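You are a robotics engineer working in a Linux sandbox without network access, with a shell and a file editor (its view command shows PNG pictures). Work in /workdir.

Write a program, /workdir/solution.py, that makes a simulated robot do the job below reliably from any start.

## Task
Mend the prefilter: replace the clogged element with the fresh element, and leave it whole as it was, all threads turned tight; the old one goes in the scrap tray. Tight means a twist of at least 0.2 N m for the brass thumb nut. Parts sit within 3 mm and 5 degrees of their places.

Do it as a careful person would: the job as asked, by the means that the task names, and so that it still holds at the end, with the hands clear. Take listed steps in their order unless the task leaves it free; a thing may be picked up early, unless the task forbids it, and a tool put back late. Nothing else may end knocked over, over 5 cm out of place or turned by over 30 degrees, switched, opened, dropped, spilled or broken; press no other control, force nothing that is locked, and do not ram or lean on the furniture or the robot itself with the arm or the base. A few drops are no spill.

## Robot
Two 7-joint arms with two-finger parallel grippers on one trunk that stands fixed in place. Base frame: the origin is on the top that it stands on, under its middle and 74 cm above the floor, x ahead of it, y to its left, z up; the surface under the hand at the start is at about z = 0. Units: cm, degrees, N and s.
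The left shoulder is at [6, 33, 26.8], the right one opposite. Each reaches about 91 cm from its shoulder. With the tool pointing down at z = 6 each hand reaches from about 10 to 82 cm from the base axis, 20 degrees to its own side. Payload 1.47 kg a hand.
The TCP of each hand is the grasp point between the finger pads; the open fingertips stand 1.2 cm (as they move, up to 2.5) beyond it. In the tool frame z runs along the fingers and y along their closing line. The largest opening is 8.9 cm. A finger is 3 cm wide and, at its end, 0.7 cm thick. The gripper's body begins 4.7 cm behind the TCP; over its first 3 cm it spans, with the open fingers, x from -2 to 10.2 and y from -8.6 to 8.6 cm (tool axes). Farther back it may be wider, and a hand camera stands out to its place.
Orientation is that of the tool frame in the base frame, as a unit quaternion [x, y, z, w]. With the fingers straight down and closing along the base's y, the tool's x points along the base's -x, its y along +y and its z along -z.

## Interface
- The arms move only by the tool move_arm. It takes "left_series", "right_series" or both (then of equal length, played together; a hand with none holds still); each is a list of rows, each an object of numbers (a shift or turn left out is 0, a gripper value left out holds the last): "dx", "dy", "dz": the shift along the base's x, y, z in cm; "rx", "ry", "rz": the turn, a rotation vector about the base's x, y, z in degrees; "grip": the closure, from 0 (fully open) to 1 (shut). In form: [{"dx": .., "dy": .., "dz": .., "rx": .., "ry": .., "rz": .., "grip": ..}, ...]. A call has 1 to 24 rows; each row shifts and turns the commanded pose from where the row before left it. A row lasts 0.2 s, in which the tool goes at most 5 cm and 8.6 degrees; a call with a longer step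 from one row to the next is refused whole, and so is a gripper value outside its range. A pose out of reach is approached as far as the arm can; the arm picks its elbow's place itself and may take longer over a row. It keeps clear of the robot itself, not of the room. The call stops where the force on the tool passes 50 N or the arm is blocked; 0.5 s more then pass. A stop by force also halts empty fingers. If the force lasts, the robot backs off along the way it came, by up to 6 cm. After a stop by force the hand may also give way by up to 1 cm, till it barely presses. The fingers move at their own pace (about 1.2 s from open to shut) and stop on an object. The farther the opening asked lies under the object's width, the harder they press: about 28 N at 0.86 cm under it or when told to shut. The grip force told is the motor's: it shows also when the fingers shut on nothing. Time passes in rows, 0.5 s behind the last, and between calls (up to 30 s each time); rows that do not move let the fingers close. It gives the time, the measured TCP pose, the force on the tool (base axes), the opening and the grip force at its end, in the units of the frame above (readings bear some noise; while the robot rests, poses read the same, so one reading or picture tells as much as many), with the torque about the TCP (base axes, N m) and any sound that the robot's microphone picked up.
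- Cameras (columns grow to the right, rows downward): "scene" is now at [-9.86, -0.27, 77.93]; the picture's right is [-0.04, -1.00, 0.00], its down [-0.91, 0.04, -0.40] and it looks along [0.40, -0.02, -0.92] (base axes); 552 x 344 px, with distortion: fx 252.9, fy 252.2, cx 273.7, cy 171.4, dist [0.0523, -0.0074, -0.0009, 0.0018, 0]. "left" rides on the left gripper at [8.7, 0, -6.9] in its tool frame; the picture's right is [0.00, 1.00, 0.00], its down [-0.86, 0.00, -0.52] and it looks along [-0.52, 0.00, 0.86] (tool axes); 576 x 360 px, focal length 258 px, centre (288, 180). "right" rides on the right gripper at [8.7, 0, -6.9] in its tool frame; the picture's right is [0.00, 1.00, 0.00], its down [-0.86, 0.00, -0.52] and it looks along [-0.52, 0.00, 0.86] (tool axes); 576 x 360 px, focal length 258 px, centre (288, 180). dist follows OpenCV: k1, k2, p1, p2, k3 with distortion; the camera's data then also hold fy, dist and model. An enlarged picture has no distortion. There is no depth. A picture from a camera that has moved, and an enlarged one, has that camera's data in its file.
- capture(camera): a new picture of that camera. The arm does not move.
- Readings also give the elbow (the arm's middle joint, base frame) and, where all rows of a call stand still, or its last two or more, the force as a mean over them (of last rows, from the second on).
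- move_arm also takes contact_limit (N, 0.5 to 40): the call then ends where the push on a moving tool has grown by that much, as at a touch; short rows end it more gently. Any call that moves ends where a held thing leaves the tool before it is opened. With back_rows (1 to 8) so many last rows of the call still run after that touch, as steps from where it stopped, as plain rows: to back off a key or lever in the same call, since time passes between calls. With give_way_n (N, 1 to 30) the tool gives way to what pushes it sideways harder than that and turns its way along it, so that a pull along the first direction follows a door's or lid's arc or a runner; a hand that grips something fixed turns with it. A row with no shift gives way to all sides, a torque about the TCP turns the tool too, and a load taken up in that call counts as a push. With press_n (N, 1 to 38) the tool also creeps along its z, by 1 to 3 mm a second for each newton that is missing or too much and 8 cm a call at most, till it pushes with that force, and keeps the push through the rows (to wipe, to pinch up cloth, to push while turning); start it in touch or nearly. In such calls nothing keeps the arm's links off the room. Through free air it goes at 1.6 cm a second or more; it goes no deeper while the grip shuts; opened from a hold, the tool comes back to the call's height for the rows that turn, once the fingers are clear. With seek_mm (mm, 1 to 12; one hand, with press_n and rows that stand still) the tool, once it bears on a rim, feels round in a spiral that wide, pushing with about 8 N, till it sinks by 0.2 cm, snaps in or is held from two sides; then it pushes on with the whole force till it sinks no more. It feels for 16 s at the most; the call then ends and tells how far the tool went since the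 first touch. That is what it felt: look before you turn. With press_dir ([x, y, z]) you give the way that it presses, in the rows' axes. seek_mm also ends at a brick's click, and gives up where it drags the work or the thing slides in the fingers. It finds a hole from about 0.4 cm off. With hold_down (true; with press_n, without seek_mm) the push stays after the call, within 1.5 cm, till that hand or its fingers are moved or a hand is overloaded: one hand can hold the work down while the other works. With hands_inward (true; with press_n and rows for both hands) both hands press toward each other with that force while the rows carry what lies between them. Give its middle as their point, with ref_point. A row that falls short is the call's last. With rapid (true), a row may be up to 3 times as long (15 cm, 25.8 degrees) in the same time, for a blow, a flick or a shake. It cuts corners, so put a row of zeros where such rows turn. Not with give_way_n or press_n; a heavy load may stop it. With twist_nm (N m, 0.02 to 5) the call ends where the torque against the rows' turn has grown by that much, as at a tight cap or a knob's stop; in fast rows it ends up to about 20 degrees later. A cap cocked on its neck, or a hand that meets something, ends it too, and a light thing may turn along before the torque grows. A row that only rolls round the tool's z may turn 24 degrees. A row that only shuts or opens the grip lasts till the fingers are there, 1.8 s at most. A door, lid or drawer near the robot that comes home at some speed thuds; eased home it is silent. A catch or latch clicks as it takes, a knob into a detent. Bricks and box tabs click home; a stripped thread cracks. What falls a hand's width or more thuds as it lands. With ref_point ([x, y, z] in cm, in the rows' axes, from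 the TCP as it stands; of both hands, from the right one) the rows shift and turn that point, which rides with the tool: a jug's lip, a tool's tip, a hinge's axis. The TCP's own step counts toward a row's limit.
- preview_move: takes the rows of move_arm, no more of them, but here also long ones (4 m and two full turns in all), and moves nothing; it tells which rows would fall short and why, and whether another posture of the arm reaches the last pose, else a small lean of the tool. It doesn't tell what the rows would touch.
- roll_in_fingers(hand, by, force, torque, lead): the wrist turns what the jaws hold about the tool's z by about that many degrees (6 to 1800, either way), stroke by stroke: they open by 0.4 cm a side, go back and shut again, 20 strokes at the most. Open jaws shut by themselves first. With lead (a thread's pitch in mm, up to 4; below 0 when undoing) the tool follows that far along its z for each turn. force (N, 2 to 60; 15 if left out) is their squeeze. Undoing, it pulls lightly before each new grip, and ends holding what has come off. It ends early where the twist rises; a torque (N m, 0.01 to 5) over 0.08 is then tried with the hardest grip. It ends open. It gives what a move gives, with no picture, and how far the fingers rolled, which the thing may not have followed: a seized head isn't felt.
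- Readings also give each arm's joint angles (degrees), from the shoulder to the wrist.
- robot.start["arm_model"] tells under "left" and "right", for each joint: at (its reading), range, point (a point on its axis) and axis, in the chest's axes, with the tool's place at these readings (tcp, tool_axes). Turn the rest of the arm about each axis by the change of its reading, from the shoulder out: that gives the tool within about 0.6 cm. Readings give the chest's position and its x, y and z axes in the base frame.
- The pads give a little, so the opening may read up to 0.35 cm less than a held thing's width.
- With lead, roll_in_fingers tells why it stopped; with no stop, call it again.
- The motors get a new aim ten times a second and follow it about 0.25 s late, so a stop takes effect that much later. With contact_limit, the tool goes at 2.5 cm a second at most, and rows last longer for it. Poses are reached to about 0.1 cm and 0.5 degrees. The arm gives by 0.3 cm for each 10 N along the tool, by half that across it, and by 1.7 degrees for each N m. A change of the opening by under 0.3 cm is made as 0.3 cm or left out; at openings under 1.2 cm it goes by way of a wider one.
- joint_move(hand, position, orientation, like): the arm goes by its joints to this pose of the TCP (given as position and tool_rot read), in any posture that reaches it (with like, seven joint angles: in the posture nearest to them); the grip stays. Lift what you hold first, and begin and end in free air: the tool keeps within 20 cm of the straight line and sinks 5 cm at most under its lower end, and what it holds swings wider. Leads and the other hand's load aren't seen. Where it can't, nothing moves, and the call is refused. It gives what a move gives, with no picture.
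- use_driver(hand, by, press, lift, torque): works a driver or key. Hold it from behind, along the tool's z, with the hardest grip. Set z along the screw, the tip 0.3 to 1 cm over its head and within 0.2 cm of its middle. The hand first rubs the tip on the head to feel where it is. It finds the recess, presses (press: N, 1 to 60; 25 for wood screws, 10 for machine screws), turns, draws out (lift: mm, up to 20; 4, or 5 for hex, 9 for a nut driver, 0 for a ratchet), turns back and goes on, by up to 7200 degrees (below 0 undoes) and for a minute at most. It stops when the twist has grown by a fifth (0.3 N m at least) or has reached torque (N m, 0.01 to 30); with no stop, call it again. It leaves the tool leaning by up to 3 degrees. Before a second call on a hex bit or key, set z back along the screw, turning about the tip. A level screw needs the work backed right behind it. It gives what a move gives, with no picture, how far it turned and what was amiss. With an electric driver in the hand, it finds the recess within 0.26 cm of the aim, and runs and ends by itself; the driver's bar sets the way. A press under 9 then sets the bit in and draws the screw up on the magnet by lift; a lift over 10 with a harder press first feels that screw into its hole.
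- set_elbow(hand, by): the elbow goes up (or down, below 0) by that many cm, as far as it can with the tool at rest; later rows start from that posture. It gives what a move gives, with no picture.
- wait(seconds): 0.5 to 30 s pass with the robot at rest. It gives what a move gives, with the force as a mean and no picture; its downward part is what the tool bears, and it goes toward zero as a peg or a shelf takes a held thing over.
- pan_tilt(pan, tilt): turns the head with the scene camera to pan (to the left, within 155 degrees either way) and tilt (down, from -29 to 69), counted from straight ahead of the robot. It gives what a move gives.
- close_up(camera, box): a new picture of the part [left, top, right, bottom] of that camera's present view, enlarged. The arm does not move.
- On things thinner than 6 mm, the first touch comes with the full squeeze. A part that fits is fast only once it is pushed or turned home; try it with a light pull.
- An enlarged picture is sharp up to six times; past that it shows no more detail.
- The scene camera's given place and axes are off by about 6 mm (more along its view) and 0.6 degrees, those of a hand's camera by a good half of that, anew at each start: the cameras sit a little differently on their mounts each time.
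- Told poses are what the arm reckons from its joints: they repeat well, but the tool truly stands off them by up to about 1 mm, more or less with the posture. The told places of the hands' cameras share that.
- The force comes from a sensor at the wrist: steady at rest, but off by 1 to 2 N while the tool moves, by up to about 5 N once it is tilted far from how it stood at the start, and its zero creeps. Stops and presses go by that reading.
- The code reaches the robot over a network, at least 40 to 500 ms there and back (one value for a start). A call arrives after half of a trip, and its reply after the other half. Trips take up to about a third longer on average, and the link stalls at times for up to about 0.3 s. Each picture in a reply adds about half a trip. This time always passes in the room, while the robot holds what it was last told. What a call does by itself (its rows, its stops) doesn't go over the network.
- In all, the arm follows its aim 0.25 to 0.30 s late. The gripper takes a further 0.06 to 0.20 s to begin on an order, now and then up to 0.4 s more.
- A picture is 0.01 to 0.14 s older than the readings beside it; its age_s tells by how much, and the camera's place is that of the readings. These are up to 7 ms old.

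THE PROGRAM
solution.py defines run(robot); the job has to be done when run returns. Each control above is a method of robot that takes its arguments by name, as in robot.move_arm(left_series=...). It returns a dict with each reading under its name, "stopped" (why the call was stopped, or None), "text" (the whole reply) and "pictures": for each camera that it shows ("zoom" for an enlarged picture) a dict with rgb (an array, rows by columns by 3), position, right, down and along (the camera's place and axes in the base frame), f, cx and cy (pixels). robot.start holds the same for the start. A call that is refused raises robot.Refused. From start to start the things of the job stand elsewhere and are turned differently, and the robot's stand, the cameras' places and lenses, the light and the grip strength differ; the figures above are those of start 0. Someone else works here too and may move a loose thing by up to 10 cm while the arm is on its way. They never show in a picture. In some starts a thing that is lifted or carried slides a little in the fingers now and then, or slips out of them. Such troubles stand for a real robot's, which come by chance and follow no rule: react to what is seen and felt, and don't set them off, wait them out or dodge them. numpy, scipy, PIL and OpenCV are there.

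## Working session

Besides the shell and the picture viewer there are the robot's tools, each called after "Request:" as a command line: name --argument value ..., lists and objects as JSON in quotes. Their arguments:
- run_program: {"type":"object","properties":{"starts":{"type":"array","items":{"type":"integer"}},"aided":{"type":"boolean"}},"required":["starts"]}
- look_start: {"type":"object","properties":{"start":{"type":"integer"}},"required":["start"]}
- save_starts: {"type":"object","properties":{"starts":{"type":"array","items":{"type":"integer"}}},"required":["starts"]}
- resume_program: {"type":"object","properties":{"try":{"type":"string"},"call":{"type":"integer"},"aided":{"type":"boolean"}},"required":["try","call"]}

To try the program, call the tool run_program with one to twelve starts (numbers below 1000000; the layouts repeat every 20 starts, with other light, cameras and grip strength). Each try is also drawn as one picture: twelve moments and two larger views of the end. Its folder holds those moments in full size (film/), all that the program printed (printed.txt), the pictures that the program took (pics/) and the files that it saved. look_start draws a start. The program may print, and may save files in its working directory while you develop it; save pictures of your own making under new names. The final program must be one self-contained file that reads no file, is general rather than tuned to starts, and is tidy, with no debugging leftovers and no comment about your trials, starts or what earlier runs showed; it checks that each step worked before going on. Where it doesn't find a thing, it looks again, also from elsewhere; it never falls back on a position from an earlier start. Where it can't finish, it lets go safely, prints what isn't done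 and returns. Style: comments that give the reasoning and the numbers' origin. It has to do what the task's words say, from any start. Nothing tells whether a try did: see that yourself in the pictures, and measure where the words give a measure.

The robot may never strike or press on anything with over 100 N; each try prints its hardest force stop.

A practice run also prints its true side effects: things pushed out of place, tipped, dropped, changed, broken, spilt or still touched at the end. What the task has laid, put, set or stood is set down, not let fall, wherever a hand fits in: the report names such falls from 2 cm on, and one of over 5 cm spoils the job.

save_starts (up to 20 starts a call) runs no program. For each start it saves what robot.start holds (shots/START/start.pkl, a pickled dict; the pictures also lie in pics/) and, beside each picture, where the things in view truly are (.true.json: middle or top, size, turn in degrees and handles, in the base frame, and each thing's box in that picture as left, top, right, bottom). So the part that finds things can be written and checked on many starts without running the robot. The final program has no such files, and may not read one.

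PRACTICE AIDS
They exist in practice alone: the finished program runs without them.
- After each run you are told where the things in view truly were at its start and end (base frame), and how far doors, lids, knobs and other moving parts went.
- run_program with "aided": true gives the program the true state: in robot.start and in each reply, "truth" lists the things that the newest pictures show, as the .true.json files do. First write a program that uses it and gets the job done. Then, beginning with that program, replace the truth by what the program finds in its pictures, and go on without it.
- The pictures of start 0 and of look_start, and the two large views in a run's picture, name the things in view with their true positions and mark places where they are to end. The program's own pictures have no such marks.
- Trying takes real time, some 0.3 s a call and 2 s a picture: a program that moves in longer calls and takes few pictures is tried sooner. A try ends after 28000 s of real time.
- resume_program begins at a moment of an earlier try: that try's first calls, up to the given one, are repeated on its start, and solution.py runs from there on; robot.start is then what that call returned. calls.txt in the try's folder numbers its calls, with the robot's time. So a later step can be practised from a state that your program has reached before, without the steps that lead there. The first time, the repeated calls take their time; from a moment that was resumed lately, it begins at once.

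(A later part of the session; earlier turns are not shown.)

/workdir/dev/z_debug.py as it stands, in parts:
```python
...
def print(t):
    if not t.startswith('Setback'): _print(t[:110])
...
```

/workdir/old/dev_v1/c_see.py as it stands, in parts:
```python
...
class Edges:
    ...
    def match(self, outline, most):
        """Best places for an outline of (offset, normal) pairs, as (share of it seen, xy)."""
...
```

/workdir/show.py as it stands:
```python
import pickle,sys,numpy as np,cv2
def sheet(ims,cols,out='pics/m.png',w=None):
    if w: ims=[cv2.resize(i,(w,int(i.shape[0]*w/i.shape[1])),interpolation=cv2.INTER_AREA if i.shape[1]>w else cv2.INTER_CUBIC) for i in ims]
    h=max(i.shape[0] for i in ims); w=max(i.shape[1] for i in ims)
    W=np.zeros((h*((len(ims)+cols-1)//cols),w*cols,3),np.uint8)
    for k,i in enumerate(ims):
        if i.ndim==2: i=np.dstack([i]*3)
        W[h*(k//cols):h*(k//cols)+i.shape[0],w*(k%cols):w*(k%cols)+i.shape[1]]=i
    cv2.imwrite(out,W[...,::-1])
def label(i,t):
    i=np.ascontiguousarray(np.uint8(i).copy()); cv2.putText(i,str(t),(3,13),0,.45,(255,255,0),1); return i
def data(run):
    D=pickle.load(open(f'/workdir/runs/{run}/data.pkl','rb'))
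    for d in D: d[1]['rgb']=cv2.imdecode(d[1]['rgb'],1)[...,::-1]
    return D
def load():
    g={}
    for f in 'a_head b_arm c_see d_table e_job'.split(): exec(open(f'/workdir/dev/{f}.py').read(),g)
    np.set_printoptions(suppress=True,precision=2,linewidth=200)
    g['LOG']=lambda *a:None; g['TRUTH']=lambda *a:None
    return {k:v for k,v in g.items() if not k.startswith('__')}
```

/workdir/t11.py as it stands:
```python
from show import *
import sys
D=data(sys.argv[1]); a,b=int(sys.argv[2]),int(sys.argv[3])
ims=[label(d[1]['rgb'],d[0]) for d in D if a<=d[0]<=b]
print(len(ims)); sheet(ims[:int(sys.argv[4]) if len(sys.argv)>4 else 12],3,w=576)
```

View /workdir/pics/m.png

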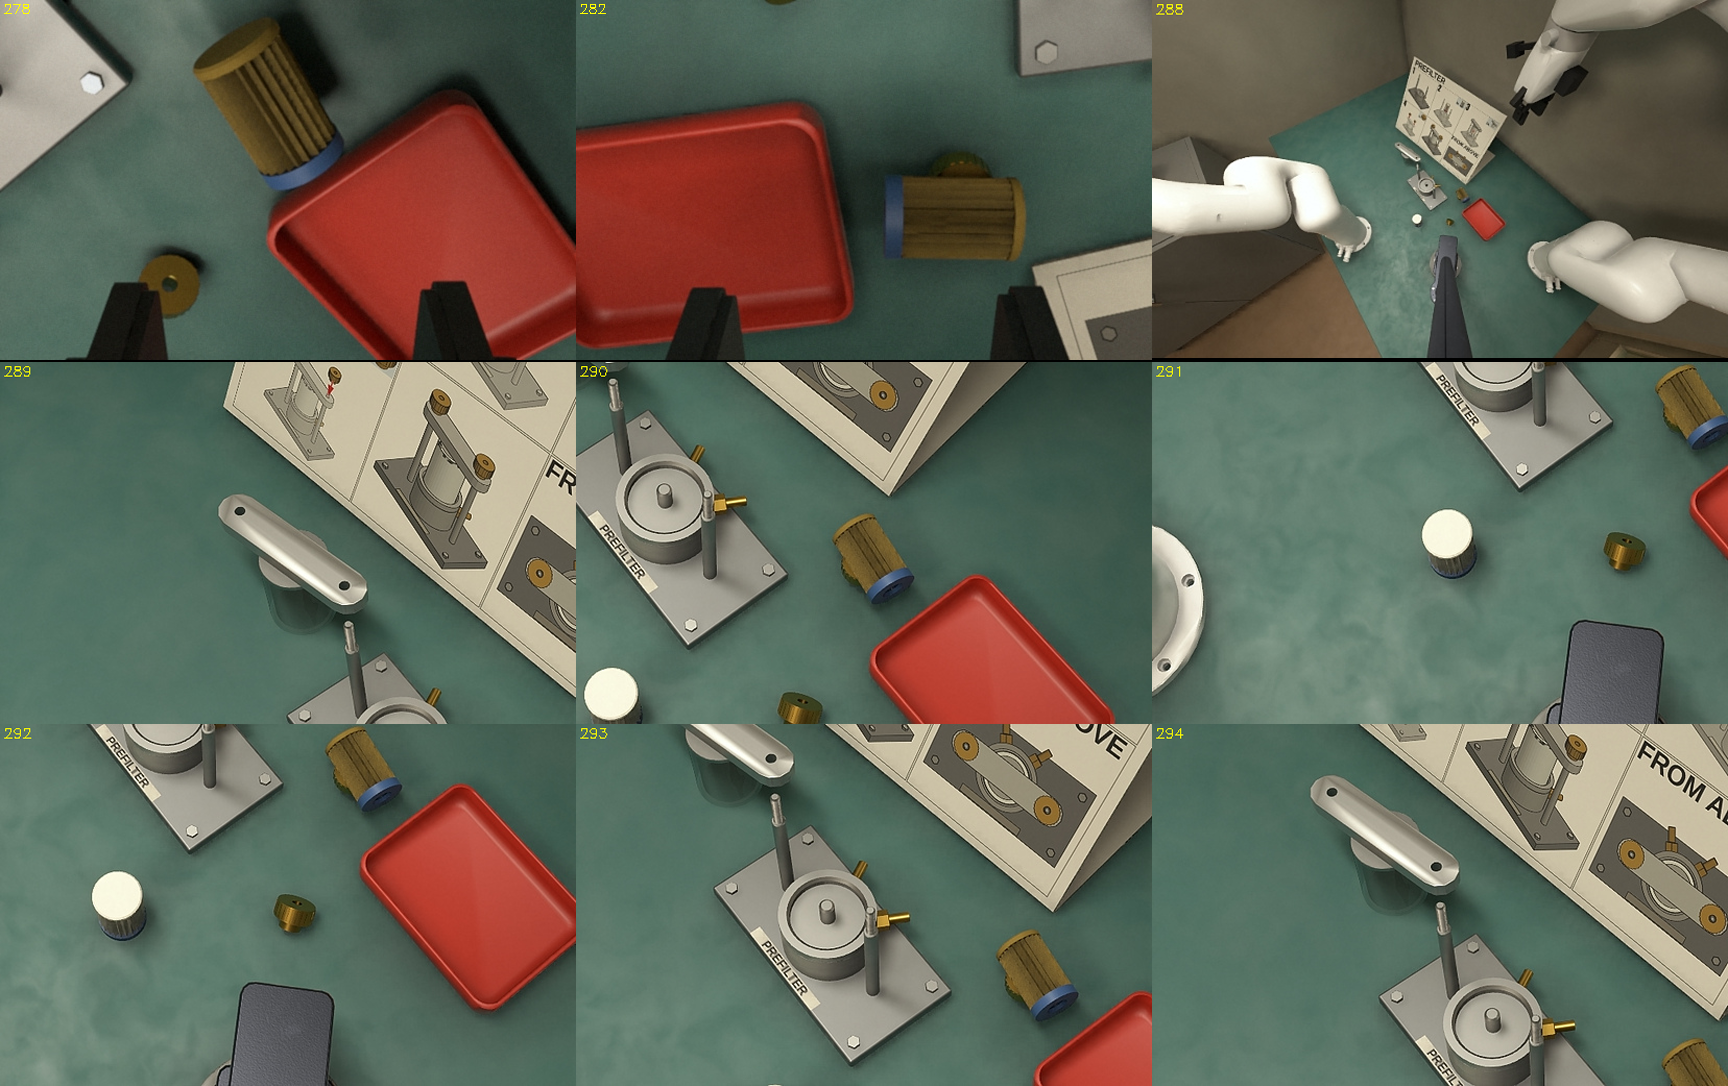

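```bash
cd /workdir && cat dev/c_see.py; cat off.py
```

```text
# ---------------------------------------------------------------- seeing

class View:
    """One picture with the camera that took it. What it shows on the `screens` (flat quadrangles) is ignored."""

    def __init__(self, picture, screens):
        self.rgb, self.screens = np.asarray(picture["rgb"], np.float32), screens
        self.origin = np.array(picture["position"], float)
        self.axes = np.array([picture[k] for k in ("right", "down", "along")], float)
        self.focus = np.array([picture["f"], picture.get("fy") or picture["f"]])
        self.centre = np.array([picture["cx"], picture["cy"]])
        self.dist = picture.get("dist")
        # The green table is the reference for all colours, which takes the camera's cast out.
        green, blue = tints(self.rgb[::4, ::4])
        table = green > 0.1
        self.table_tints = (np.median(green[table]), np.median(blue[table])) if table.mean() > 0.1 else (0.22, -0.11)

    def placed(self, origin, axes):
        view = copy.copy(self)
        view.origin, view.axes = origin, axes
        return view

    def pixels(self, points):
        local = (np.asarray(points, float) - self.origin) @ self.axes.T
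        depth = np.maximum(local[..., 2], 1e-3)
        x, y = local[..., 0] / depth, local[..., 1] / depth
        if self.dist is not None:
            k1, k2, p1, p2, k3 = self.dist
            r2 = np.minimum(x * x + y * y, 3.0)
            gain = 1 + r2 * (k1 + r2 * (k2 + r2 * k3))
            x, y = (x * gain + 2 * p1 * x * y + p2 * (r2 + 2 * x * x),
                    y * gain + 2 * p2 * x * y + p1 * (r2 + 2 * y * y))
        return np.stack([x, y], -1) * self.focus + self.centre

    def shows(self, points):
        uv = self.pixels(points)
        seen = ((uv >= 0) & (uv <= np.array(self.rgb.shape[1::-1]) - 1)).all(-1)
        for corners in self.screens:    # for a point high over the table they are mere background
            rays = corners - self.origin
            sides = np.sign((points - self.origin) @ np.cross(rays, np.roll(rays, 1, 0)).T)
            seen &= (abs(sides.sum(-1)) < 4) | (points[..., 2] > 3.0)
        return seen

    def colours(self, points):
        uv = self.pixels(points).astype(np.float32)
        return cv2.remap(self.rgb, uv[..., 0], uv[..., 1], cv2.INTER_LINEAR, borderMode=cv2.BORDER_REPLICATE)

    def plan(self, xy, z, half, cell):
        """A square grid of points at the height z, and the colours seen there."""
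        steps = np.arange(-half, half + cell / 2, cell)
        x, y = np.meshgrid(xy[0] + steps, xy[1] + steps, indexing="ij")
        points = np.stack([x, y, np.full_like(x, z)], -1)
        return points, self.colours(points)

    def cast(self, points, z):
        """Where the lines of sight through these points meet the level z."""
        ray = np.asarray(points, float) - self.origin
        return (self.origin + ray * (z - self.origin[2]) / ray[..., 2:])[..., :2]


def circle(xy, z, radii, count):
    """Points on concentric level circles, as an array of angles by radii by 3."""
    turn = np.linspace(0, 2 * np.pi, count, endpoint=False)[:, None]
    radii = np.atleast_1d(radii)[None]
    x, y = xy[0] + radii * np.cos(turn), xy[1] + radii * np.sin(turn)
    return np.stack([x, y, np.full_like(x, z)], -1)


def tints(colours):
    """Green over red and blue over green, as logarithms: they hardly change with the light."""
    log = np.log(np.asarray(colours) + 8.0)
    return log[..., 1] - log[..., 0], log[..., 2] - log[..., 1]


def colour_maps(colours, table_tints):
    """How surely each cell has each of the parts' colours, from 0 to 1.

    Against the table's tints, white and bare metal lie near (-0.25, 0), brass and the clogged element near
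    (-0.45, -0.7), the blue ring near (0.1, 0.5), the red tray near (-1.1, 0) and the table seen through the
    clear bowl near (-0.15, 0); the limits lie between them.
    """
    def beyond(value, blur):
        return np.clip(0.5 + value / blur, 0, 1).astype(np.float32)

    green, blue = (tint - table for tint, table in zip(tints(colours), table_tints))
    glare = beyond(colours[..., :2].min(-1) - 235, 20)  # a highlight washes out any colour
    white = beyond(colours.min(-1) - 235, 20)           # but on brass it seldom turns quite white
    plain = beyond(green + 0.6, 0.2) * beyond(blue + 0.3, 0.15)
    return {"yellow": np.maximum(beyond(-0.25 - blue, 0.15) * beyond(green + 0.9, 0.2), glare - 0.7 * white),
            "pale": np.maximum(beyond(-0.12 - green, 0.1) * plain, glare),
            "clear": np.maximum(beyond(-0.07 - green, 0.08) * plain, glare),
            "blue": beyond(blue - 0.2, 0.15)}


class Plan:
    """A picture redrawn as seen from above at one height, to match edges and colours on."""

    def __init__(self, view, xy, z, half, cell):
        self.view, self.z, self.cell, self.facings = view, z, cell, {}
        self.points, colours = view.plan(xy, z, half, cell)
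        seen = view.shows(self.points)
        gx, gy = np.gradient(cv2.GaussianBlur(np.log(colours + 20.0), (0, 0), 0.9), axis=(0, 1))
        self.moments = np.dstack([(a * b).sum(-1) * seen for a, b in ((gx, gx), (gy, gy), (gx, gy))])
        self.maps = {name: share * seen for name, share in colour_maps(colours, view.table_tints).items()}

    def cells(self, xy):
        """Plan points as (column, row), the order in which OpenCV takes them."""
        return ((xy - self.points[0, 0, :2]) / self.cell)[..., ::-1].astype(np.float32)

    @staticmethod
    def clarity(moments, normal):
        """How clear an edge with this normal is: one half at a change of 4 % a cell, none if 34 degrees askew."""
        xx, yy, cross = np.moveaxis(moments, -1, 0)
        c, s = np.float32(np.cos(np.radians(normal))), np.float32(np.sin(np.radians(normal)))
        across = xx * c * c + yy * s * s + 2 * cross * c * s
        edge = np.maximum(np.sqrt(np.maximum(across, 0)) - 1.5 * np.sqrt(np.maximum(xx + yy - across, 0)), 0)
        return edge / (edge + 0.04)

    def votes(self, points, normals, weights, reach):
        """The weighted clarity of an outline for each shift of up to `reach` cells."""
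        size = 2 * reach + 1
        votes = np.zeros((size, size), np.float32)
        for cell, normal, weight in zip(self.cells(points).tolist(), normals, weights):
            normal = 5 * round(normal / 5) % 180
            if normal not in self.facings:
                self.facings[normal] = self.clarity(self.moments, normal)
            votes += np.float32(weight) * cv2.getRectSubPix(self.facings[normal], (size, size), cell)
        return votes

    def outline(self, kind, pose):
        """A thing's edges as points, normals and weights. Ten dummy points favour poses that explain more."""
        here, ahead = (self.view.cast(p, self.z) for p in kind.contours(pose, self.view.origin))
        lengths = 10 * np.linalg.norm(ahead - here, axis=1)
        return here, np.degrees(np.arctan2(*(ahead - here).T[::-1])) + 90, lengths / (lengths.sum() + 10)

    def stencils(self, kind, pose):
        """Weights for each colour's map: for it inside the thing's silhouette, against it in a band around."""
        labels = np.zeros(self.points.shape[:2], np.uint8)
        hulls = [(kind.placed(hull, pose), k + 1) for k, hull in enumerate(kind.hulls.values())]
        for hull, label in sorted(hulls, key=lambda h: -np.linalg.norm(h[0].mean(0) - self.view.origin)):
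            corners = np.int32(8 * self.cells(self.view.cast(hull, self.z)))
            cv2.fillConvexPoly(labels, cv2.convexHull(corners), label, shift=3)
        band = (cv2.dilate(labels, cv2.getStructuringElement(cv2.MORPH_ELLIPSE, (7, 7))) > 0) & (labels == 0)
        stencils = {}
        for k, part in enumerate(kind.parts):   # the thin ring counts threefold: only it tells an element's ends apart
            weight = 3.0 if part.colour == "blue" else 1.0
            stencils[part.colour] = stencils.get(part.colour, 0) + (labels == k + 1) * weight
        area = max(sum(s.sum() for s in stencils.values()), 1)
        return {colour: np.float32(s / area - 0.5 * band / max(band.sum(), 1)) for colour, s in stencils.items()}

    def score(self, kind, pose):
        """How much better than by chance a thing in this pose explains the picture: half by edges, half by colours."""
        points, normals, weights = self.outline(kind, pose)
        moments = cv2.remap(self.moments, self.cells(points)[None], None, cv2.INTER_LINEAR)[0]
        fill = sum((self.maps[colour] * s).sum() for colour, s in self.stencils(kind, pose).items())
        return float(self.clarity(moments, normals) @ weights + fill) / 2 - kind.chance

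    def sweep(self, kind, pose, half):
        """The best score of this pose when shifted by up to `half`, and the pose so shifted."""
        n = round(half / self.cell)
        votes = self.votes(*self.outline(kind, pose), n)
        for colour, stencil in self.stencils(kind, pose).items():
            votes += cv2.matchTemplate(self.maps[colour], stencil[n:-n, n:-n], cv2.TM_CCORR)
        best = np.unravel_index(votes.argmax(), votes.shape)
        return float(votes[best]) / 2 - kind.chance, pose + np.r_[(np.array(best) - n) * self.cell, 0, 0, 0, 0]


def guess_poses(view, kind, xy, half, floor, tilts):
    """Scored poses of a thing that rests on this level within `half` of xy, the best first."""
    # The outline changes with the direction of view, so it is drawn anew for tiles some 25 degrees wide.
    count = math.ceil(half / (0.22 * (view.origin[2] - floor)))
    tile, found = half / count, []
    for shift, tilt in itertools.product(itertools.product(range(1 - count, count, 2), repeat=2), tilts):
        middle, z = np.asarray(xy)[:2] + tile * np.array(shift), floor + kind.level(tilt)
        plan = Plan(view, middle, z, tile + 1.4 * kind.size, kind.step / 3)
        if plan.maps[kind.head.colour].sum() * plan.cell ** 2 < 2.0:  # less than half a nut's face
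            continue
        turns = 360 if tilt % 180 else 1 if kind.round else 180
        rolls = [0, 45, 90, 135] if floor and tilt and not kind.round else [0]   # on the table a bar lies level
        tried = [plan.sweep(kind, np.array([*middle, z, angle, tilt, roll]), tile) for roll in rolls
                 for angle in np.arange(0, turns, min(15, 35 / kind.size))]  # the far end moves 0.6 cm a step
        kept = []
        for score, pose in sorted(tried, key=lambda t: -t[0]):
            if all(apart(pose, other) > 1.5 or abs(wrap(pose[3] - other[3])) > 40 for _, other in kept):
                kept.append((score, pose))
        found += kept[:3]
    return sorted(found, key=lambda f: -f[0])


def refine_pose(views, kind, pose, doubt):
    """Fit a guess from the first view to all views, which tell its height. Gives its score less `doubt`, and it."""
    plans = [Plan(view, pose, pose[2], 3.0 + 1.4 * kind.size, kind.step / 3) for view in views]

    def score(p):  # a thing is more likely to rest as it does on a flat top
        askew = abs(p[4] - kind.nearest_rest(p[4]))
        return np.mean([plan.score(kind, p) for plan in plans]) - doubt(kind, p) - 0.001 * askew

    sight = np.r_[(views[0].origin - pose[:3]) / (views[0].origin[2] - pose[2]), 0, 0, 0]
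    pose = max((pose + rise * sight for rise in np.arange(-0.25, 2.6, 0.25)), key=score)
    best, turn = score(pose), math.degrees(1 / kind.size)
    moves = [sight, *np.diag([1, 1, 1, turn, turn, 0])[:5]]
    if pose[4] % 180 and not kind.round:    # a roll; and a swing of the tilt that leaves the bar's bearing as it is
        moves += [turn * np.array(move) for move in ([0, 0, 0, 0, 0, 1], [0, 0, 0, 3, 0, -3])]
    for step in (0.3, 0.15, 0.07):
        for _ in range(6):
            before = best
            for move, sign in itertools.product(moves, (step, -step)):
                trial = score(pose + sign * move)
                if trial > best + 1e-4:
                    best, pose = trial, pose + sign * move
            if best == before:
                break
    return best, pose


class Disc(NamedTuple):
    xy: np.ndarray
    score: float
    yellow: bool


def fit_disc(view, xy, z, radius):
    """Refine a disc on its rim; gives its middle, its radius and the share of the rim that agrees."""
    xy, size = np.array(xy, float), radius
    for window in (0.18, 0.08):
        points = circle(xy, z, size * (1 + np.linspace(-window, window, 41)), 90)
        colours = cv2.GaussianBlur(view.colours(points), (0, 0), sigmaX=0.2 / window, sigmaY=0.6)
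        slope = np.linalg.norm(np.gradient(colours, axis=1), axis=-1)
        # The innermost strong edge on each spoke is the face's rim; those farther out belong to the flank.
        crest = (slope[:, 1:-1] >= slope[:, :-2]) & (slope[:, 1:-1] > slope[:, 2:])
        crest &= slope[:, 1:-1] > 0.45 * slope.max(1, keepdims=True)
        index = crest.argmax(1) + 1
        good = crest.any(1) & (slope[np.arange(90), index] > 6 * window)
        if good.sum() < 20:
            return xy, size, 0.0
        rim = points[np.arange(90), index, :2][good]
        fit = least_squares(lambda p: np.linalg.norm(rim - p[:2], axis=1) - p[2], [*xy, size],
                            loss="cauchy", f_scale=0.015 * radius)
        xy, size = fit.x[:2], fit.x[2]
    return xy, size, float((abs(fit.fun) < 0.035 * radius).sum() / 90)


def find_discs(view, xy, half, z, radius, share=0.62, tolerance=0.12):
    """Level discs of this radius and height within `half` of xy, of whose rim `share` is seen; clearest first."""
    xy, cell = np.asarray(xy)[:2], radius / 10
    reach, normals = round(half / cell), range(0, 360, 10)
    plan = Plan(view, xy, z, (reach + 13) * cell, cell)
    votes = plan.votes(np.array([xy + radius * unit(a) for a in normals]), normals, [1 / 36] * 36, reach)
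    peaks = np.argwhere((votes > share) & (votes >= cv2.dilate(votes, np.ones((7, 7)))))
    discs = []
    for peak in sorted(peaks, key=lambda p: -votes[tuple(p)])[:8]:
        middle, size, seen = fit_disc(view, xy + (peak - reach) * cell, z, radius)
        face = np.median(view.colours(circle(middle, z, [0.5 * size, 0.7 * size], 24)).reshape(-1, 3), 0)
        new = all(apart(middle, disc.xy) > radius for disc in discs)
        if new and seen >= 0.8 * share and abs(size / radius - 1) < tolerance:
            discs.append(Disc(middle, float(votes[tuple(peak)]) * seen, bool(tints(face)[1] < -0.35)))
    return sorted(discs, key=lambda d: -d.score)


def find_nut_pairs(view, xy, half):
    """Pairs of brass discs at the height and the spacing of the fitted nuts."""
    nuts = [disc.xy for disc in find_discs(view, xy, half, NUT_TOP, NUT.head.radius) if disc.yellow]
    return [sorted(pair, key=sum) for pair in itertools.combinations(nuts, 2) if abs(apart(*pair) - STUD_SPAN) < 0.6]


def find_tray(view, xy, half):
    """Middle and bearing of the red patch, if it has the whole tray's size."""
    points, colours = view.plan(xy, TRAY_RIM - 0.2, half, 0.2)
    green, blue = tints(cv2.GaussianBlur(colours, (0, 0), 1.0))
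    red = ((green < -0.5) & (blue > -0.4) & view.shows(points)).astype(np.uint8)
    count, labels = cv2.connectedComponents(red)
    for label in range(1, count):
        middle, size, angle = cv2.minAreaRect(points[labels == label][:, :2].astype(np.float32))
        if np.allclose(sorted(size, reverse=True), 2 * TRAY_HALF, atol=1.5):
            return np.array(middle), angle + 90 * (size[1] > size[0])
    return None


def on_leaflet(stands, across, up):
    """Points of the leaflet's board for stands at (x, y, bearing); -1 and 1 are the board's edges."""
    turn = np.exp(1j * np.radians(stands[..., 2:]))
    plan = turn * (across * LEAFLET_HALF[0] + 1j * ((up + 1) / 2 * LEAFLET_LEAN - LEAFLET_HALF[1]))
    return np.stack(np.broadcast_arrays(stands[..., :1] + plan.real, stands[..., 1:2] + plan.imag,
                                        (up + 1) / 2 * LEAFLET_TOP), -1)


def find_leaflet(view, xy, edge_gaps):
    """The stand on the table whose board is brightest against its surroundings, by a coarse and a fine search."""
    along, edge, best = np.tile(np.linspace(-0.9, 0.9, 7), 2), np.repeat([-1, 1], 7), np.array([*xy, 0.0])
    for half, step, margin in ((60.0, 2.0, 0.1), (3.0, 0.3, 0.04)):     # 3 degrees move its ends by 1 cm
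        steps = np.arange(-half, half, step)
        stands = best + np.array(list(itertools.product(steps, steps, 3 * steps)))
        stands, scores = stands[edge_gaps(on_leaflet(stands, np.array([-1, 1]), -1)).min(1) > -6.0], []
        for batch in np.array_split(stands, len(stands) // 5000 + 1):
            inside, outside = (on_leaflet(batch, np.r_[along, size * edge], np.r_[size * edge, along])
                               for size in (1 - margin, 1 + margin))
            contrast = np.log((view.colours(inside)[..., 0] + 20) / (view.colours(outside)[..., 0] + 20))
            scores += list((np.clip(contrast, -0.4, 0.4) * view.shows(outside)).mean(1))
        best = stands[np.argmax(scores)]
    return best


class Camera:
    """One of the robot's cameras, for whole and for enlarged pictures."""

    def __init__(self, robot, name, screens):
        self.robot, self.name, self.screens = robot, name, screens

    def whole(self):
        return View(self.robot.capture(camera=self.name)["pictures"][self.name], self.screens)

    def part(self, wide, point, reach):
        """A picture of `reach` cm round a point, enlarged by no more than the six times that stay sharp."""
        height, width = wide.rgb.shape[:2]
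        half = max(wide.focus[1] * reach / max((point - wide.origin) @ wide.axes[2], 1.0), height / 11.5)
        if half >= height / 2:
            return self.whole()
        half = np.array([half * width / height, half])
        middle = np.clip(wide.pixels(point), half, [width, height] - half)
        box = [int(round(v)) for v in (*(middle - half), *(middle + half))]
        return View(self.robot.close_up(camera=self.name, box=box)["pictures"]["zoom"], self.screens)


class HeadCamera(Camera):
    """The scene camera. `shift` is how far it is off its given place."""

    def __init__(self, robot, screens):
        super().__init__(robot, "scene", screens)
        self.shift, self.wide = np.zeros(3), None

    def look(self, point=None, reach=None):
        if point is None:
            view = self.wide = self.whole()
        else:
            view = self.part(self.wide, point, reach)
        return view.placed(view.origin + self.shift, view.axes)


class HandCamera(Camera):
    """A hand's camera. `mount` is its shift and turn from the seat that it is told to have."""

    def __init__(self, robot, hand, screens):
        super().__init__(robot, hand.side, screens)
        self.hand, self.lens, back = hand, View(robot.start["pictures"][hand.side], screens), hand.rot.inv()
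        self.seat, self.mount = (back.apply(self.lens.origin - hand.pos), back.apply(self.lens.axes)), np.zeros(6)

    def pose(self, pos, rot, mount):
        return (pos + rot.apply(self.seat[0] + mount[:3]),
                (rot * Rotation.from_rotvec(mount[3:], degrees=True)).apply(self.seat[1]))

    def look(self, point, reach):
        pose = self.pose(self.hand.pos, self.hand.rot, self.mount)
        return self.part(self.lens.placed(*pose), point, reach).placed(*pose)

    def calibrate(self, sightings, studs):
        """Fit the mount and both studs to sightings of the nuts; gives the studs and the median miss.

        A mounting error turns with the wrist and the studs do not, so sightings at different rolls part them.
        """
        def misses(p):
            for index, pos, rot, ray in sightings:
                origin, axes = self.pose(pos, rot, p[4:])
                line = ray @ axes
                yield (origin + line * (NUT_TOP - origin[2]) / line[2])[:2] - p[2 * index:2 * index + 2]

        def misfit(p):  # the mount is off by some 0.4 cm and degrees; arcsinh softens a bad sighting
            return np.concatenate([p[4:] / 0.4, *(3 * np.arcsinh(miss / 0.06) for miss in misses(p))])

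        fit = least_squares(misfit, np.r_[studs[0], studs[1], self.mount]).x
        self.mount = fit[4:]
        return [fit[:2], fit[2:4]], float(np.median([np.linalg.norm(miss) for miss in misses(fit)]))


"""offline Finder from a run's data"""
import numpy as np, re
from show import data
np.set_printoptions(suppress=True,precision=2,linewidth=200)
def load(run):
    src=''.join(open('/workdir/dev/'+f).read() for f in ['a_head.py','b_arm.py','c_see.py','d_table.py','e_job.py'])
    g={'LOG':lambda *a:None,'TRUTH':lambda *a:None}; exec(src,g)
    D=data(run); log=open(f'/workdir/runs/{run}/log.txt').read()
    nums=lambda s:np.array([float(x) for x in re.findall(r'-?\d+\.\d+',s)])
    st=nums([l for l in log.split('\n') if ' studs ' in l][0].split('studs')[1])[:4].reshape(2,2)
    sv=nums([l for l in log.split('\n') if ' survey ' in l][0].split('survey')[1])
    F=g['Finder'].__new__(g['Finder']); F.table=T=g['Table'](); F.attempt=1; F.studs=list(st); F.things=[]
    v=g['View'](D[0][1],T.screens); T.chart(v.placed(v.origin+sv[-3:],v.axes)); T.note_filter(F.studs)
    def views(call): return [g['View'](d[1],T.screens) for d in D if d[0]<=call][-2:]
    return g,F,views
```

```bash
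cd /workdir && grep -v guesses runs/066_start373/log.txt | cut -c1-220 | awk '$1>=140 && $1<=330' | grep -v "go_over\|repose" | head -60; grep "tray (" runs/066_start373/log.txt
```

```text
 142  325.4 grip cover 2.80 [0.10 0.10 1.40] True 0.00 [64.00 9.00 1.00 124.00 -0.00 47.00 20.00]
 146  332.8    ! move_arm heard: thud
 146  332.8 INJECT [34.03 -1.58 23.55] -0.00
 147  334.3 TROUBLE it slipped out of the fingers
 155  343.0 examine cover right -0.15 [28.51 -0.58 4.12 119.52 60.46 -11.63] (TRUE (26.00 -1.60 2.70) -142.00 85) ((-0.16 56) (-0.19 188) (-0.23 2))
 172  379.5 examine cover right 0.15 [25.86 -1.70 2.60 125.59 84.19 17.44] (TRUE (26.00 -1.60 2.70) -142.00 85) ((0.14 85) (0.04 67) (0.02 62) (-0.00 129) (-0.08 178) (-0.09 180) (-0.11 132))
 172  379.5   grips ((5.17 68 45 0) (5.18 68 60 0) (5.22 68 25 0) (5.86 -22 0 0.00))
 179  408.7 TROUBLE something is in the fingers' way
 194  428.7 tray ([19.97 -6.25] 116.57)
 201  436.9 examine cover right 0.11 [25.62 -1.47 2.78 124.80 83.02 13.95] (TRUE (25.90 -1.40 2.70) -144.00 85) ((0.06 90) (-0.02 129) (-0.05 56) (-0.05 53) (-0.10 130) (-0.11 179) (-0.12 179))
 201  436.9   grips ((5.92 -23 0 0.00) (6.21 67 25 0) (6.25 67 45 0) (7.41 67 0 0))
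 206  457.5 TROUBLE something is in the fingers' way
 215  470.1 tray ([19.93 -6.17] 116.57)
 222  477.9 examine cover right 0.14 [25.77 -1.47 2.55 123.01 84.73 17.44] (TRUE (25.90 -1.40 2.70) -145.00 85) ((0.07 70) (0.07 90) (0.04 67) (-0.01 131) (-0.09 181) (-0.10 178) (-0.11 130))
 228  497.6   grips ((4.90 3 0 0) (5.14 3 -25 0) (6.02 -87 0 0.00) (7.07 93 0 0.00))
 235  518.0 grip cover 4.88 [0.00 -0.10 1.10] False 0 [12.00 15.00 46.00 142.00 -21.00 30.00 18.00]
 242  537.9 put_down cover left [40.00 -7.50 2.40] 0.15 -29.41 0 [23.00 33.00 29.00 112.00 -22.00 42.00 -14.00] 4.93
 244  542.8 DONE take the cover off
 245  542.8    ? preview left hand would fall short: row 2, 3 (row 2: the arm would meet the other arm; short by 7.1 cm and 0.0 degrees; another posture of the arm reaches the last pose)
 251  554.7   grips ((1.81 -5 0.00 0.00) (1.82 10 0.00 0.00) (1.84 -20 0.00 0.00) (1.87 -35 0.00 0.00))
 263  571.6 grip clogged element 3.15 [0.50 -0.40 0.20] True 0.00 [48.00 14.00 17.00 126.00 -6.00 41.00 9.00]
 267  577.8 INJECT [23.90 0.74 25.93] -0.00
 268  579.2 TROUBLE it slipped out of the fingers
 276  588.0 examine clogged element right 0.21 [27.81 -1.40 1.59 77.35 88.64 0.00] (TRUE (27.80 -1.50 1.60) 167.00 90) ((-0.06 72) (-0.16 33) (-0.24 0))
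 283  596.8 examine clogged element right 0.24 [27.76 -1.48 1.52 76.54 90.00 0.00] (TRUE (27.80 -1.50 1.60) 167.00 90) ((0.24 90) (0.02 84) (0.01 86) (-0.07 59) (-0.13 34) (-0.14 46) (-0.16 34))
 283  596.8   grips ((3.96 21 0 0) (4.32 21 0 0) (4.59 -69 0 0) (4.86 -69 0 0))
 289  613.5 grip clogged element 3.00 [0.50 -0.70 0.30] False 0 [45.00 8.00 10.00 147.00 -3.00 25.00 -18.00]
 294  619.3 tray ([33.14 -9.92] 100.30)
 298  632.3 put_down clogged element right [33.14 -9.92 2.00] 0.08 0.00 0 [32.00 3.00 8.00 152.00 -1.00 24.00 1.00] 2.05
 304  639.6 tray ([33.20 -10.02] 100.30)
 311  647.6 examine clogged element right 0.25 [33.35 -10.26 1.87 41.17 90.00 0.00] (TRUE (33.40 -10.30 2.00) 133.00 89) ((0.25 90) (0.04 86) (0.04 84) (0.00 70) (-0.12 40) (-0.12 28) (-0.15 37))
 311  647.6 DONE put the clogged element in the tray
 328  666.2 examine fresh element right 0.30 [37.70 15.85 2.35 -1.35 0.00 0.00] (TRUE (37.70 16.00 2.50) 89.00 0) ((0.30 0) (-0.06 67) (-0.10 178) (-0.10 76) (-0.12 73) (-0.13 84) (-0.14 90))
 328  666.2   grips ((0.43 -28 0.00 0.00) (0.59 -43 0.00 0.00) (0.62 -58 0.00 0.00) (0.73 -13 0.00 0.00))
  39   52.5 tray ([20.81 -5.83] 110.14)
 194  428.7 tray ([19.97 -6.25] 116.57)
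 215  470.1 tray ([19.93 -6.17] 116.57)
 294  619.3 tray ([33.14 -9.92] 100.30)
 304  639.6 tray ([33.20 -10.02] 100.30)
 385  758.9 tray ([33.24 -10.07] 100.62)
 791 1469.9 tray ([33.23 -10.10] 100.62)
```

```bash
cd /workdir && grep -v guesses runs/066_start374/log.txt | cut -c1-220 | awk '$1>=667 && $1<=830' | head -70; grep leaflet runs/066_start374/log.txt
```

```text
 667 1351.2 TROUBLE the first nut is not in sight
 672 1361.3 repose ([11.00 82.00 32.00] 85.00 0.00) [-84.00 3.00 -0.00 99.00 -0.00 79.00 1.00] [-75.00 3.00 -9.00 99.00 1.00 79.00 1.00] [7.00 40.00 56.00]
 673 1363.2 repose ([-34.00 84.00 25.00] 128.00 0.00) [-128.00 38.00 -0.00 60.00 -0.00 82.00 -0.00] [-127.00 39.00 -3.00 59.00 2.00 83.00 -1.00] [-8.00 51.00 46.00]
 674 1363.2 go_over 0 ([36.97 14.47 17.30] -6.00 0.00) z 17.30 2
 678 1368.3 go_over 0 ([31.36 18.54 17.30] 114.00 0.00) z 17.30 2
 684 1377.2 examine first nut right -1.00 [32.99 14.89 0.90 0.00 0.00 0.00] (TRUE (29.60 25.60 0.90) -108.00 0) ()
 685 1377.2 go_over 0 ([28.27 17.30 21.30] 114.00 0.00) z 21.30 2
 688 1379.5 go_over 0 ([33.88 13.23 21.30] -6.00 0.00) z 21.30 2
 691 1385.3 examine first nut right -1.00 [29.90 13.65 11.30 0.00 0.00 0.00] (TRUE (29.60 25.60 0.90) -108.00 0) ()
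 695 1392.2 repose ([30.00 -14.00 42.00] 38.37 0.00) [38.00 -30.00 0.00 113.00 -0.00 97.00 -0.00] [37.00 -30.00 1.00 113.00 0.00 97.00 -1.00] [-2.00 -39.00 55.00]
 702 1392.2 go_over 0 ([49.12 -3.76 17.30] 134.00 0.00) z 27.30 2
 706 1401.3 go_over 0 ([49.12 -3.76 17.30] 134.00 0.00) z 27.30 2
 707 1401.3 examine first nut right 0.24 [62.85 -6.67 2.22 60.00 90.00 0.00] (TRUE (63.50 -7.00 1.30) -28.00 90) ((0.24 90) (0.03 50) (0.03 50) (0.03 0) (0.02 90) (0.02 165) (0.02 156))
 707 1401.3   grips ((30.89 0 45 0) (31.27 0 60 0) (32.57 -40 45 0) (32.82 0 25 0))
 708 1401.3 go_over 0 ([61.48 -7.09 3.92] 25.32 45) z 30.00 2
 711 1411.7 repose ([57.97 -8.76 30.00] 25.32 45) [25.00 -5.00 0.00 132.00 1.00 8.00 -1.00] [24.00 -5.00 2.00 132.00 -3.00 8.00 2.00] [8.00 -32.00 56.00]
 713 1413.5 TROUBLE something is in the hand's way
 717 1419.6 repose ([46.82 -2.70 30.00] 36.30 0.00) [37.00 6.00 -0.00 98.00 -0.00 76.00 0.00] [31.00 6.00 6.00 99.00 -0.00 76.00 1.00] [13.00 -28.00 56.00]
 721 1424.6 repose ([30.00 -14.00 42.00] 38.37 0.00) [38.00 -30.00 0.00 113.00 -0.00 97.00 -0.00] [36.00 -30.00 2.00 113.00 1.00 97.00 -1.00] [-2.00 -39.00 55.00]
 722 1424.6 go_over 0 ([48.49 -5.33 17.30] 141.00 0.00) z 23.30 2
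 726 1429.8 go_over 0 ([48.49 -5.33 17.30] 141.00 0.00) z 23.30 2
 727 1429.8 examine first nut right 0.24 [62.46 -6.70 2.57 62.55 87.45 0.00] (TRUE (63.50 -7.00 1.30) -28.00 90) ((0.23 87) (0.06 58) (0.05 90) (0.05 90) (0.04 50) (0.01 143) (0.01 143))
 732 1440.5 repose ([30.00 -14.00 42.00] 38.37 0.00) [38.00 -30.00 0.00 113.00 -0.00 97.00 -0.00] [37.00 -30.00 0.00 113.00 0.00 97.00 -0.00] [-2.00 -39.00 55.00]
 733 1443.2 repose ([11.00 82.00 32.00] 85.00 0.00) [-84.00 3.00 -0.00 99.00 -0.00 79.00 1.00] [-83.00 3.00 -1.00 99.00 0.00 79.00 1.00] [7.00 40.00 56.00]
 734 1446.1 repose ([36.00 48.00 36.00] 27.00 0.00) [-27.00 -27.00 0.00 121.00 -0.00 86.00 0.00] [-26.00 -27.00 -0.00 121.00 -0.00 86.00 0.00] [-2.00 29.00 55.00]
 734 1446.1   grips ((26.45 53 45 0) (27.94 53 60 0) (29.50 53 25 0) (30.30 53 45 0))
 735 1446.1 go_over 0 ([61.02 -6.90 4.27] 17.55 45) z 30.00 2
 739 1452.8 go_over 0 ([61.02 -6.90 4.27] 17.55 45) z 30.00 2
 742 1454.7 go_over 1 ([62.20 -6.53 4.00] 17.55 60) z 30.00 2
 745 1457.4 go_over 1 ([62.20 -6.53 4.00] 17.55 60) z 30.00 2
 748 1459.6 go_over 2 ([60.79 -6.97 4.33] 17.55 25) z 30.00 2
 751 1461.7 go_over 2 ([60.79 -6.97 4.33] 17.55 25) z 30.00 2
 754 1463.4 go_over 3 ([62.37 -6.47 4.27] 17.55 45) z 30.00 2
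 757 1465.3 go_over 3 ([62.37 -6.47 4.27] 17.55 45) z 30.00 2
 760 1467.2 go_over 4 ([61.84 -6.64 4.33] 17.55 25) z 30.00 2
 762 1470.7 repose ([59.63 -7.34 30.00] 17.55 25) [44.00 30.00 -0.00 70.00 -23.00 69.00 68.00] [43.00 26.00 0.00 78.00 -24.00 64.00 67.00] [19.00 21.00 51.00]
 764 1472.6 TROUBLE something is in the hand's way
 768 1477.6 repose ([49.45 -1.13 30.00] 13.19 0.00) [38.00 15.00 -0.00 87.00 -0.00 79.00 51.00] [37.00 15.00 1.00 87.00 -0.00 78.00 52.00] [16.00 25.00 54.00]
 772 1486.6 repose ([11.00 82.00 32.00] 85.00 0.00) [-84.00 3.00 -0.00 99.00 -0.00 79.00 1.00] [-70.00 3.00 -15.00 99.00 1.00 79.00 0.00] [7.00 39.00 56.00]
 773 1489.0 repose ([-34.00 84.00 25.00] 128.00 0.00) [-128.00 38.00 -0.00 60.00 -0.00 82.00 -0.00] [-127.00 38.00 -3.00 59.00 2.00 83.00 -1.00] [-8.00 51.00 46.00]
 774 1489.0 go_over 2 ([48.77 -2.17 17.30] 128.00 0.00) z 23.30 2
 778 1494.9 go_over 3 ([48.77 -2.17 17.30] 128.00 0.00) z 23.30 2
 779 1494.9 examine first nut right 0.12 [63.48 -7.19 1.26 62.91 90.00 0.00] (TRUE (63.50 -7.00 1.30) -28.00 90) ((0.12 90) (-0.04 82) (-0.04 79) (-0.08 0) (-0.08 0) (-0.08 93) (-0.08 93))
 780 1494.9 go_over 0 ([62.15 -6.53 5.10] -15.00 60) z 30.00 2
 785 1510.3 repose ([62.15 -6.53 30.00] -15.00 60) [36.00 8.00 -0.00 113.00 -78.00 43.00 105.00] [39.00 8.00 -3.00 113.00 -77.00 43.00 104.00] [13.00 -28.00 55.00]
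 787 1513.7 TROUBLE something is in the hand's way
 791 1520.4 repose ([48.54 -2.54 30.00] -4.63 0.00) [36.00 9.00 -0.00 95.00 -0.00 77.00 40.00] [31.00 9.00 5.00 94.00 -1.00 77.00 41.00] [14.00 -28.00 55.00]
 796 1526.2 repose ([30.00 -14.00 42.00] 38.37 0.00) [38.00 -30.00 0.00 113.00 -0.00 97.00 -0.00] [39.00 -30.00 -0.00 113.00 -0.00 97.00 1.00] [-2.00 -39.00 55.00]
 797 1526.2 go_over 0 ([49.34 -4.36 17.30] 135.00 0.00) z 27.30 2
 801 1531.1 go_over 0 ([49.34 -4.36 17.30] 135.00 0.00) z 27.30 2
 802 1531.1 examine first nut right 0.24 [62.77 -6.68 2.47 60.00 90.00 0.00] (TRUE (63.50 -7.00 1.30) -28.00 90) ((0.24 90) (0.03 177) (0.03 180) (0.02 0) (0.02 50) (-0.00 140) (-0.00 140))
 803 1531.1 go_over 4 ([61.83 -6.58 6.55] -15.00 45) z 30.00 2
 807 1545.1 repose ([61.83 -6.58 30.00] -15.00 45) [33.00 8.00 0.00 109.00 -51.00 43.00 81.00] [33.00 8.00 0.00 108.00 -51.00 43.00 81.00] [14.00 -28.00 55.00]
 809 1549.1 TROUBLE something is in the hand's way
 813 1555.1 repose ([48.51 -2.49 30.00] -4.65 0.00) [36.00 9.00 -0.00 95.00 -0.00 77.00 40.00] [34.00 9.00 2.00 94.00 -0.00 77.00 40.00] [14.00 -28.00 55.00]
 817 1560.2 repose ([30.00 -14.00 42.00] 38.37 0.00) [38.00 -30.00 0.00 113.00 -0.00 97.00 -0.00] [39.00 -30.00 -0.00 113.00 -0.00 97.00 0.00] [-2.00 -39.00 55.00]
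 818 1560.2 go_over 2 ([49.63 -0.74 17.30] 122.00 0.00) z 27.30 2
 822 1566.5 go_over 3 ([49.63 -0.74 17.30] 122.00 0.00) z 27.30 2
 823 1566.5 examine first nut right -1.00 [62.77 -6.68 2.47 60.00 90.00 0.00] (TRUE (63.50 -7.00 1.30) -28.00 90) ()
 828 1576.9 repose ([30.00 -14.00 42.00] 38.37 0.00) [38.00 -30.00 0.00 113.00 -0.00 97.00 -0.00] [39.00 -30.00 -0.00 112.00 -0.00 97.00 0.00] [-2.00 -39.00 55.00]
   9   17.6 leaflet [63.70 16.60 -122.70]
  32   49.5 leaflet [64.00 16.90 -122.70]
```

```bash
cd /workdir && cat > t50.py <<'E'
import glob,re,numpy as np,collections
C=collections.defaultdict(list)
for f in sorted(glob.glob('runs/0[4-6]*/log.txt')):
    for l in open(f):
        m=re.match(r'\s*(\d+)\s+[\d.]+ grip (.*?) ([\d.]+) \[(.*?)\] (True|False) (\S+)',l)
        if m and float(m[3])>0.3:
            k=m[2].split()[-1]; w=float(m[3])
            nom=min({'nut':[1.8,2.58],'element':[3.2,5.0],'cover':[1.1,2.8,4.8]}[k],key=lambda n:abs(n-w))
            C[k,nom,m[5]].append((round(w-nom,2),f[5:17],int(m[1])))
for k in sorted(C):
    v=np.array([x[0] for x in C[k]])
    print(k,len(v),np.percentile(v,[0,5,50,90,95]).round(2),sorted(C[k])[-6:] if k[2]=='False' else v.max())
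E
python3 t50.py; python3 t11.py 066_start373 215 230 6
```

```text
('cover', 1.1, 'False') 10 [0.09 0.09 0.1  0.11 0.11] [(0.1, '066_start370', 204), (0.1, '066_start373', 428), (0.11, '060_start272', 627), (0.11, '063_start346', 426), (0.11, '063_start346', 574), (0.11, '063_start357', 420)]
('cover', 2.8, 'False') 23 [-0.05 -0.03  0.08  0.2   0.2 ] [(0.19, '060_start272', 595), (0.2, '059_start268', 160), (0.2, '060_start273', 505), (0.2, '062_start356', 305), (0.2, '063_start358', 228), (0.24, '051_start229', 159)]
('cover', 2.8, 'True') 269 [-0.01 -0.01  0.01  0.01  0.01] 0.02
('cover', 4.8, 'False') 137 [-0.24 -0.14 -0.05  0.    0.01] [(0.01, '058_start321', 479), (0.01, '058_start321', 520), (0.01, '065_start365', 536), (0.07, '060_start265', 204), (0.08, '063_start352', 432), (0.08, '066_start373', 235)]
('element', 3.2, 'False') 73 [-0.21 -0.18 -0.04 -0.03  0.67] [(0.23, '065_start361', 188), (0.67, '059_start272', 281), (0.67, '059_start272', 323), (0.72, '059_start272', 387), (0.72, '059_start272', 478), (0.72, '059_start272', 601)]
('element', 3.2, 'True') 267 [-0.13 -0.09 -0.05 -0.03 -0.03] -0.03
('element', 5.0, 'False') 15 [-0.05 -0.05 -0.01  0.05  0.1 ] [(0.01, '058_start265', 300), (0.04, '058_start262', 276), (0.04, '058_start321', 353), (0.04, '060_start273', 238), (0.05, '058_start311', 243), (0.21, '059_start260', 288)]
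('nut', 1.8, 'False') 19 [-0.32 -0.28 -0.01  0.02  0.04] [(0.0, '065_start364', 668), (0.01, '060_start315', 537), (0.02, '062_start356', 195), (0.02, '062_start356', 624), (0.02, '062_start356', 646), (0.19, '066_start371', 120)]
('nut', 2.58, 'False') 174 [-0.11 -0.07 -0.03  0.04  0.11] [(0.15, '063_start351', 489), (0.17, '058_start260', 188), (0.17, '063_start359', 107), (0.18, '060_start315', 583), (0.19, '065_start369', 748), (0.55, '043_start212', 109)]
('nut', 2.58, 'True') 254 [-0.11 -0.06 -0.02  0.02  0.02] 0.03
3
```

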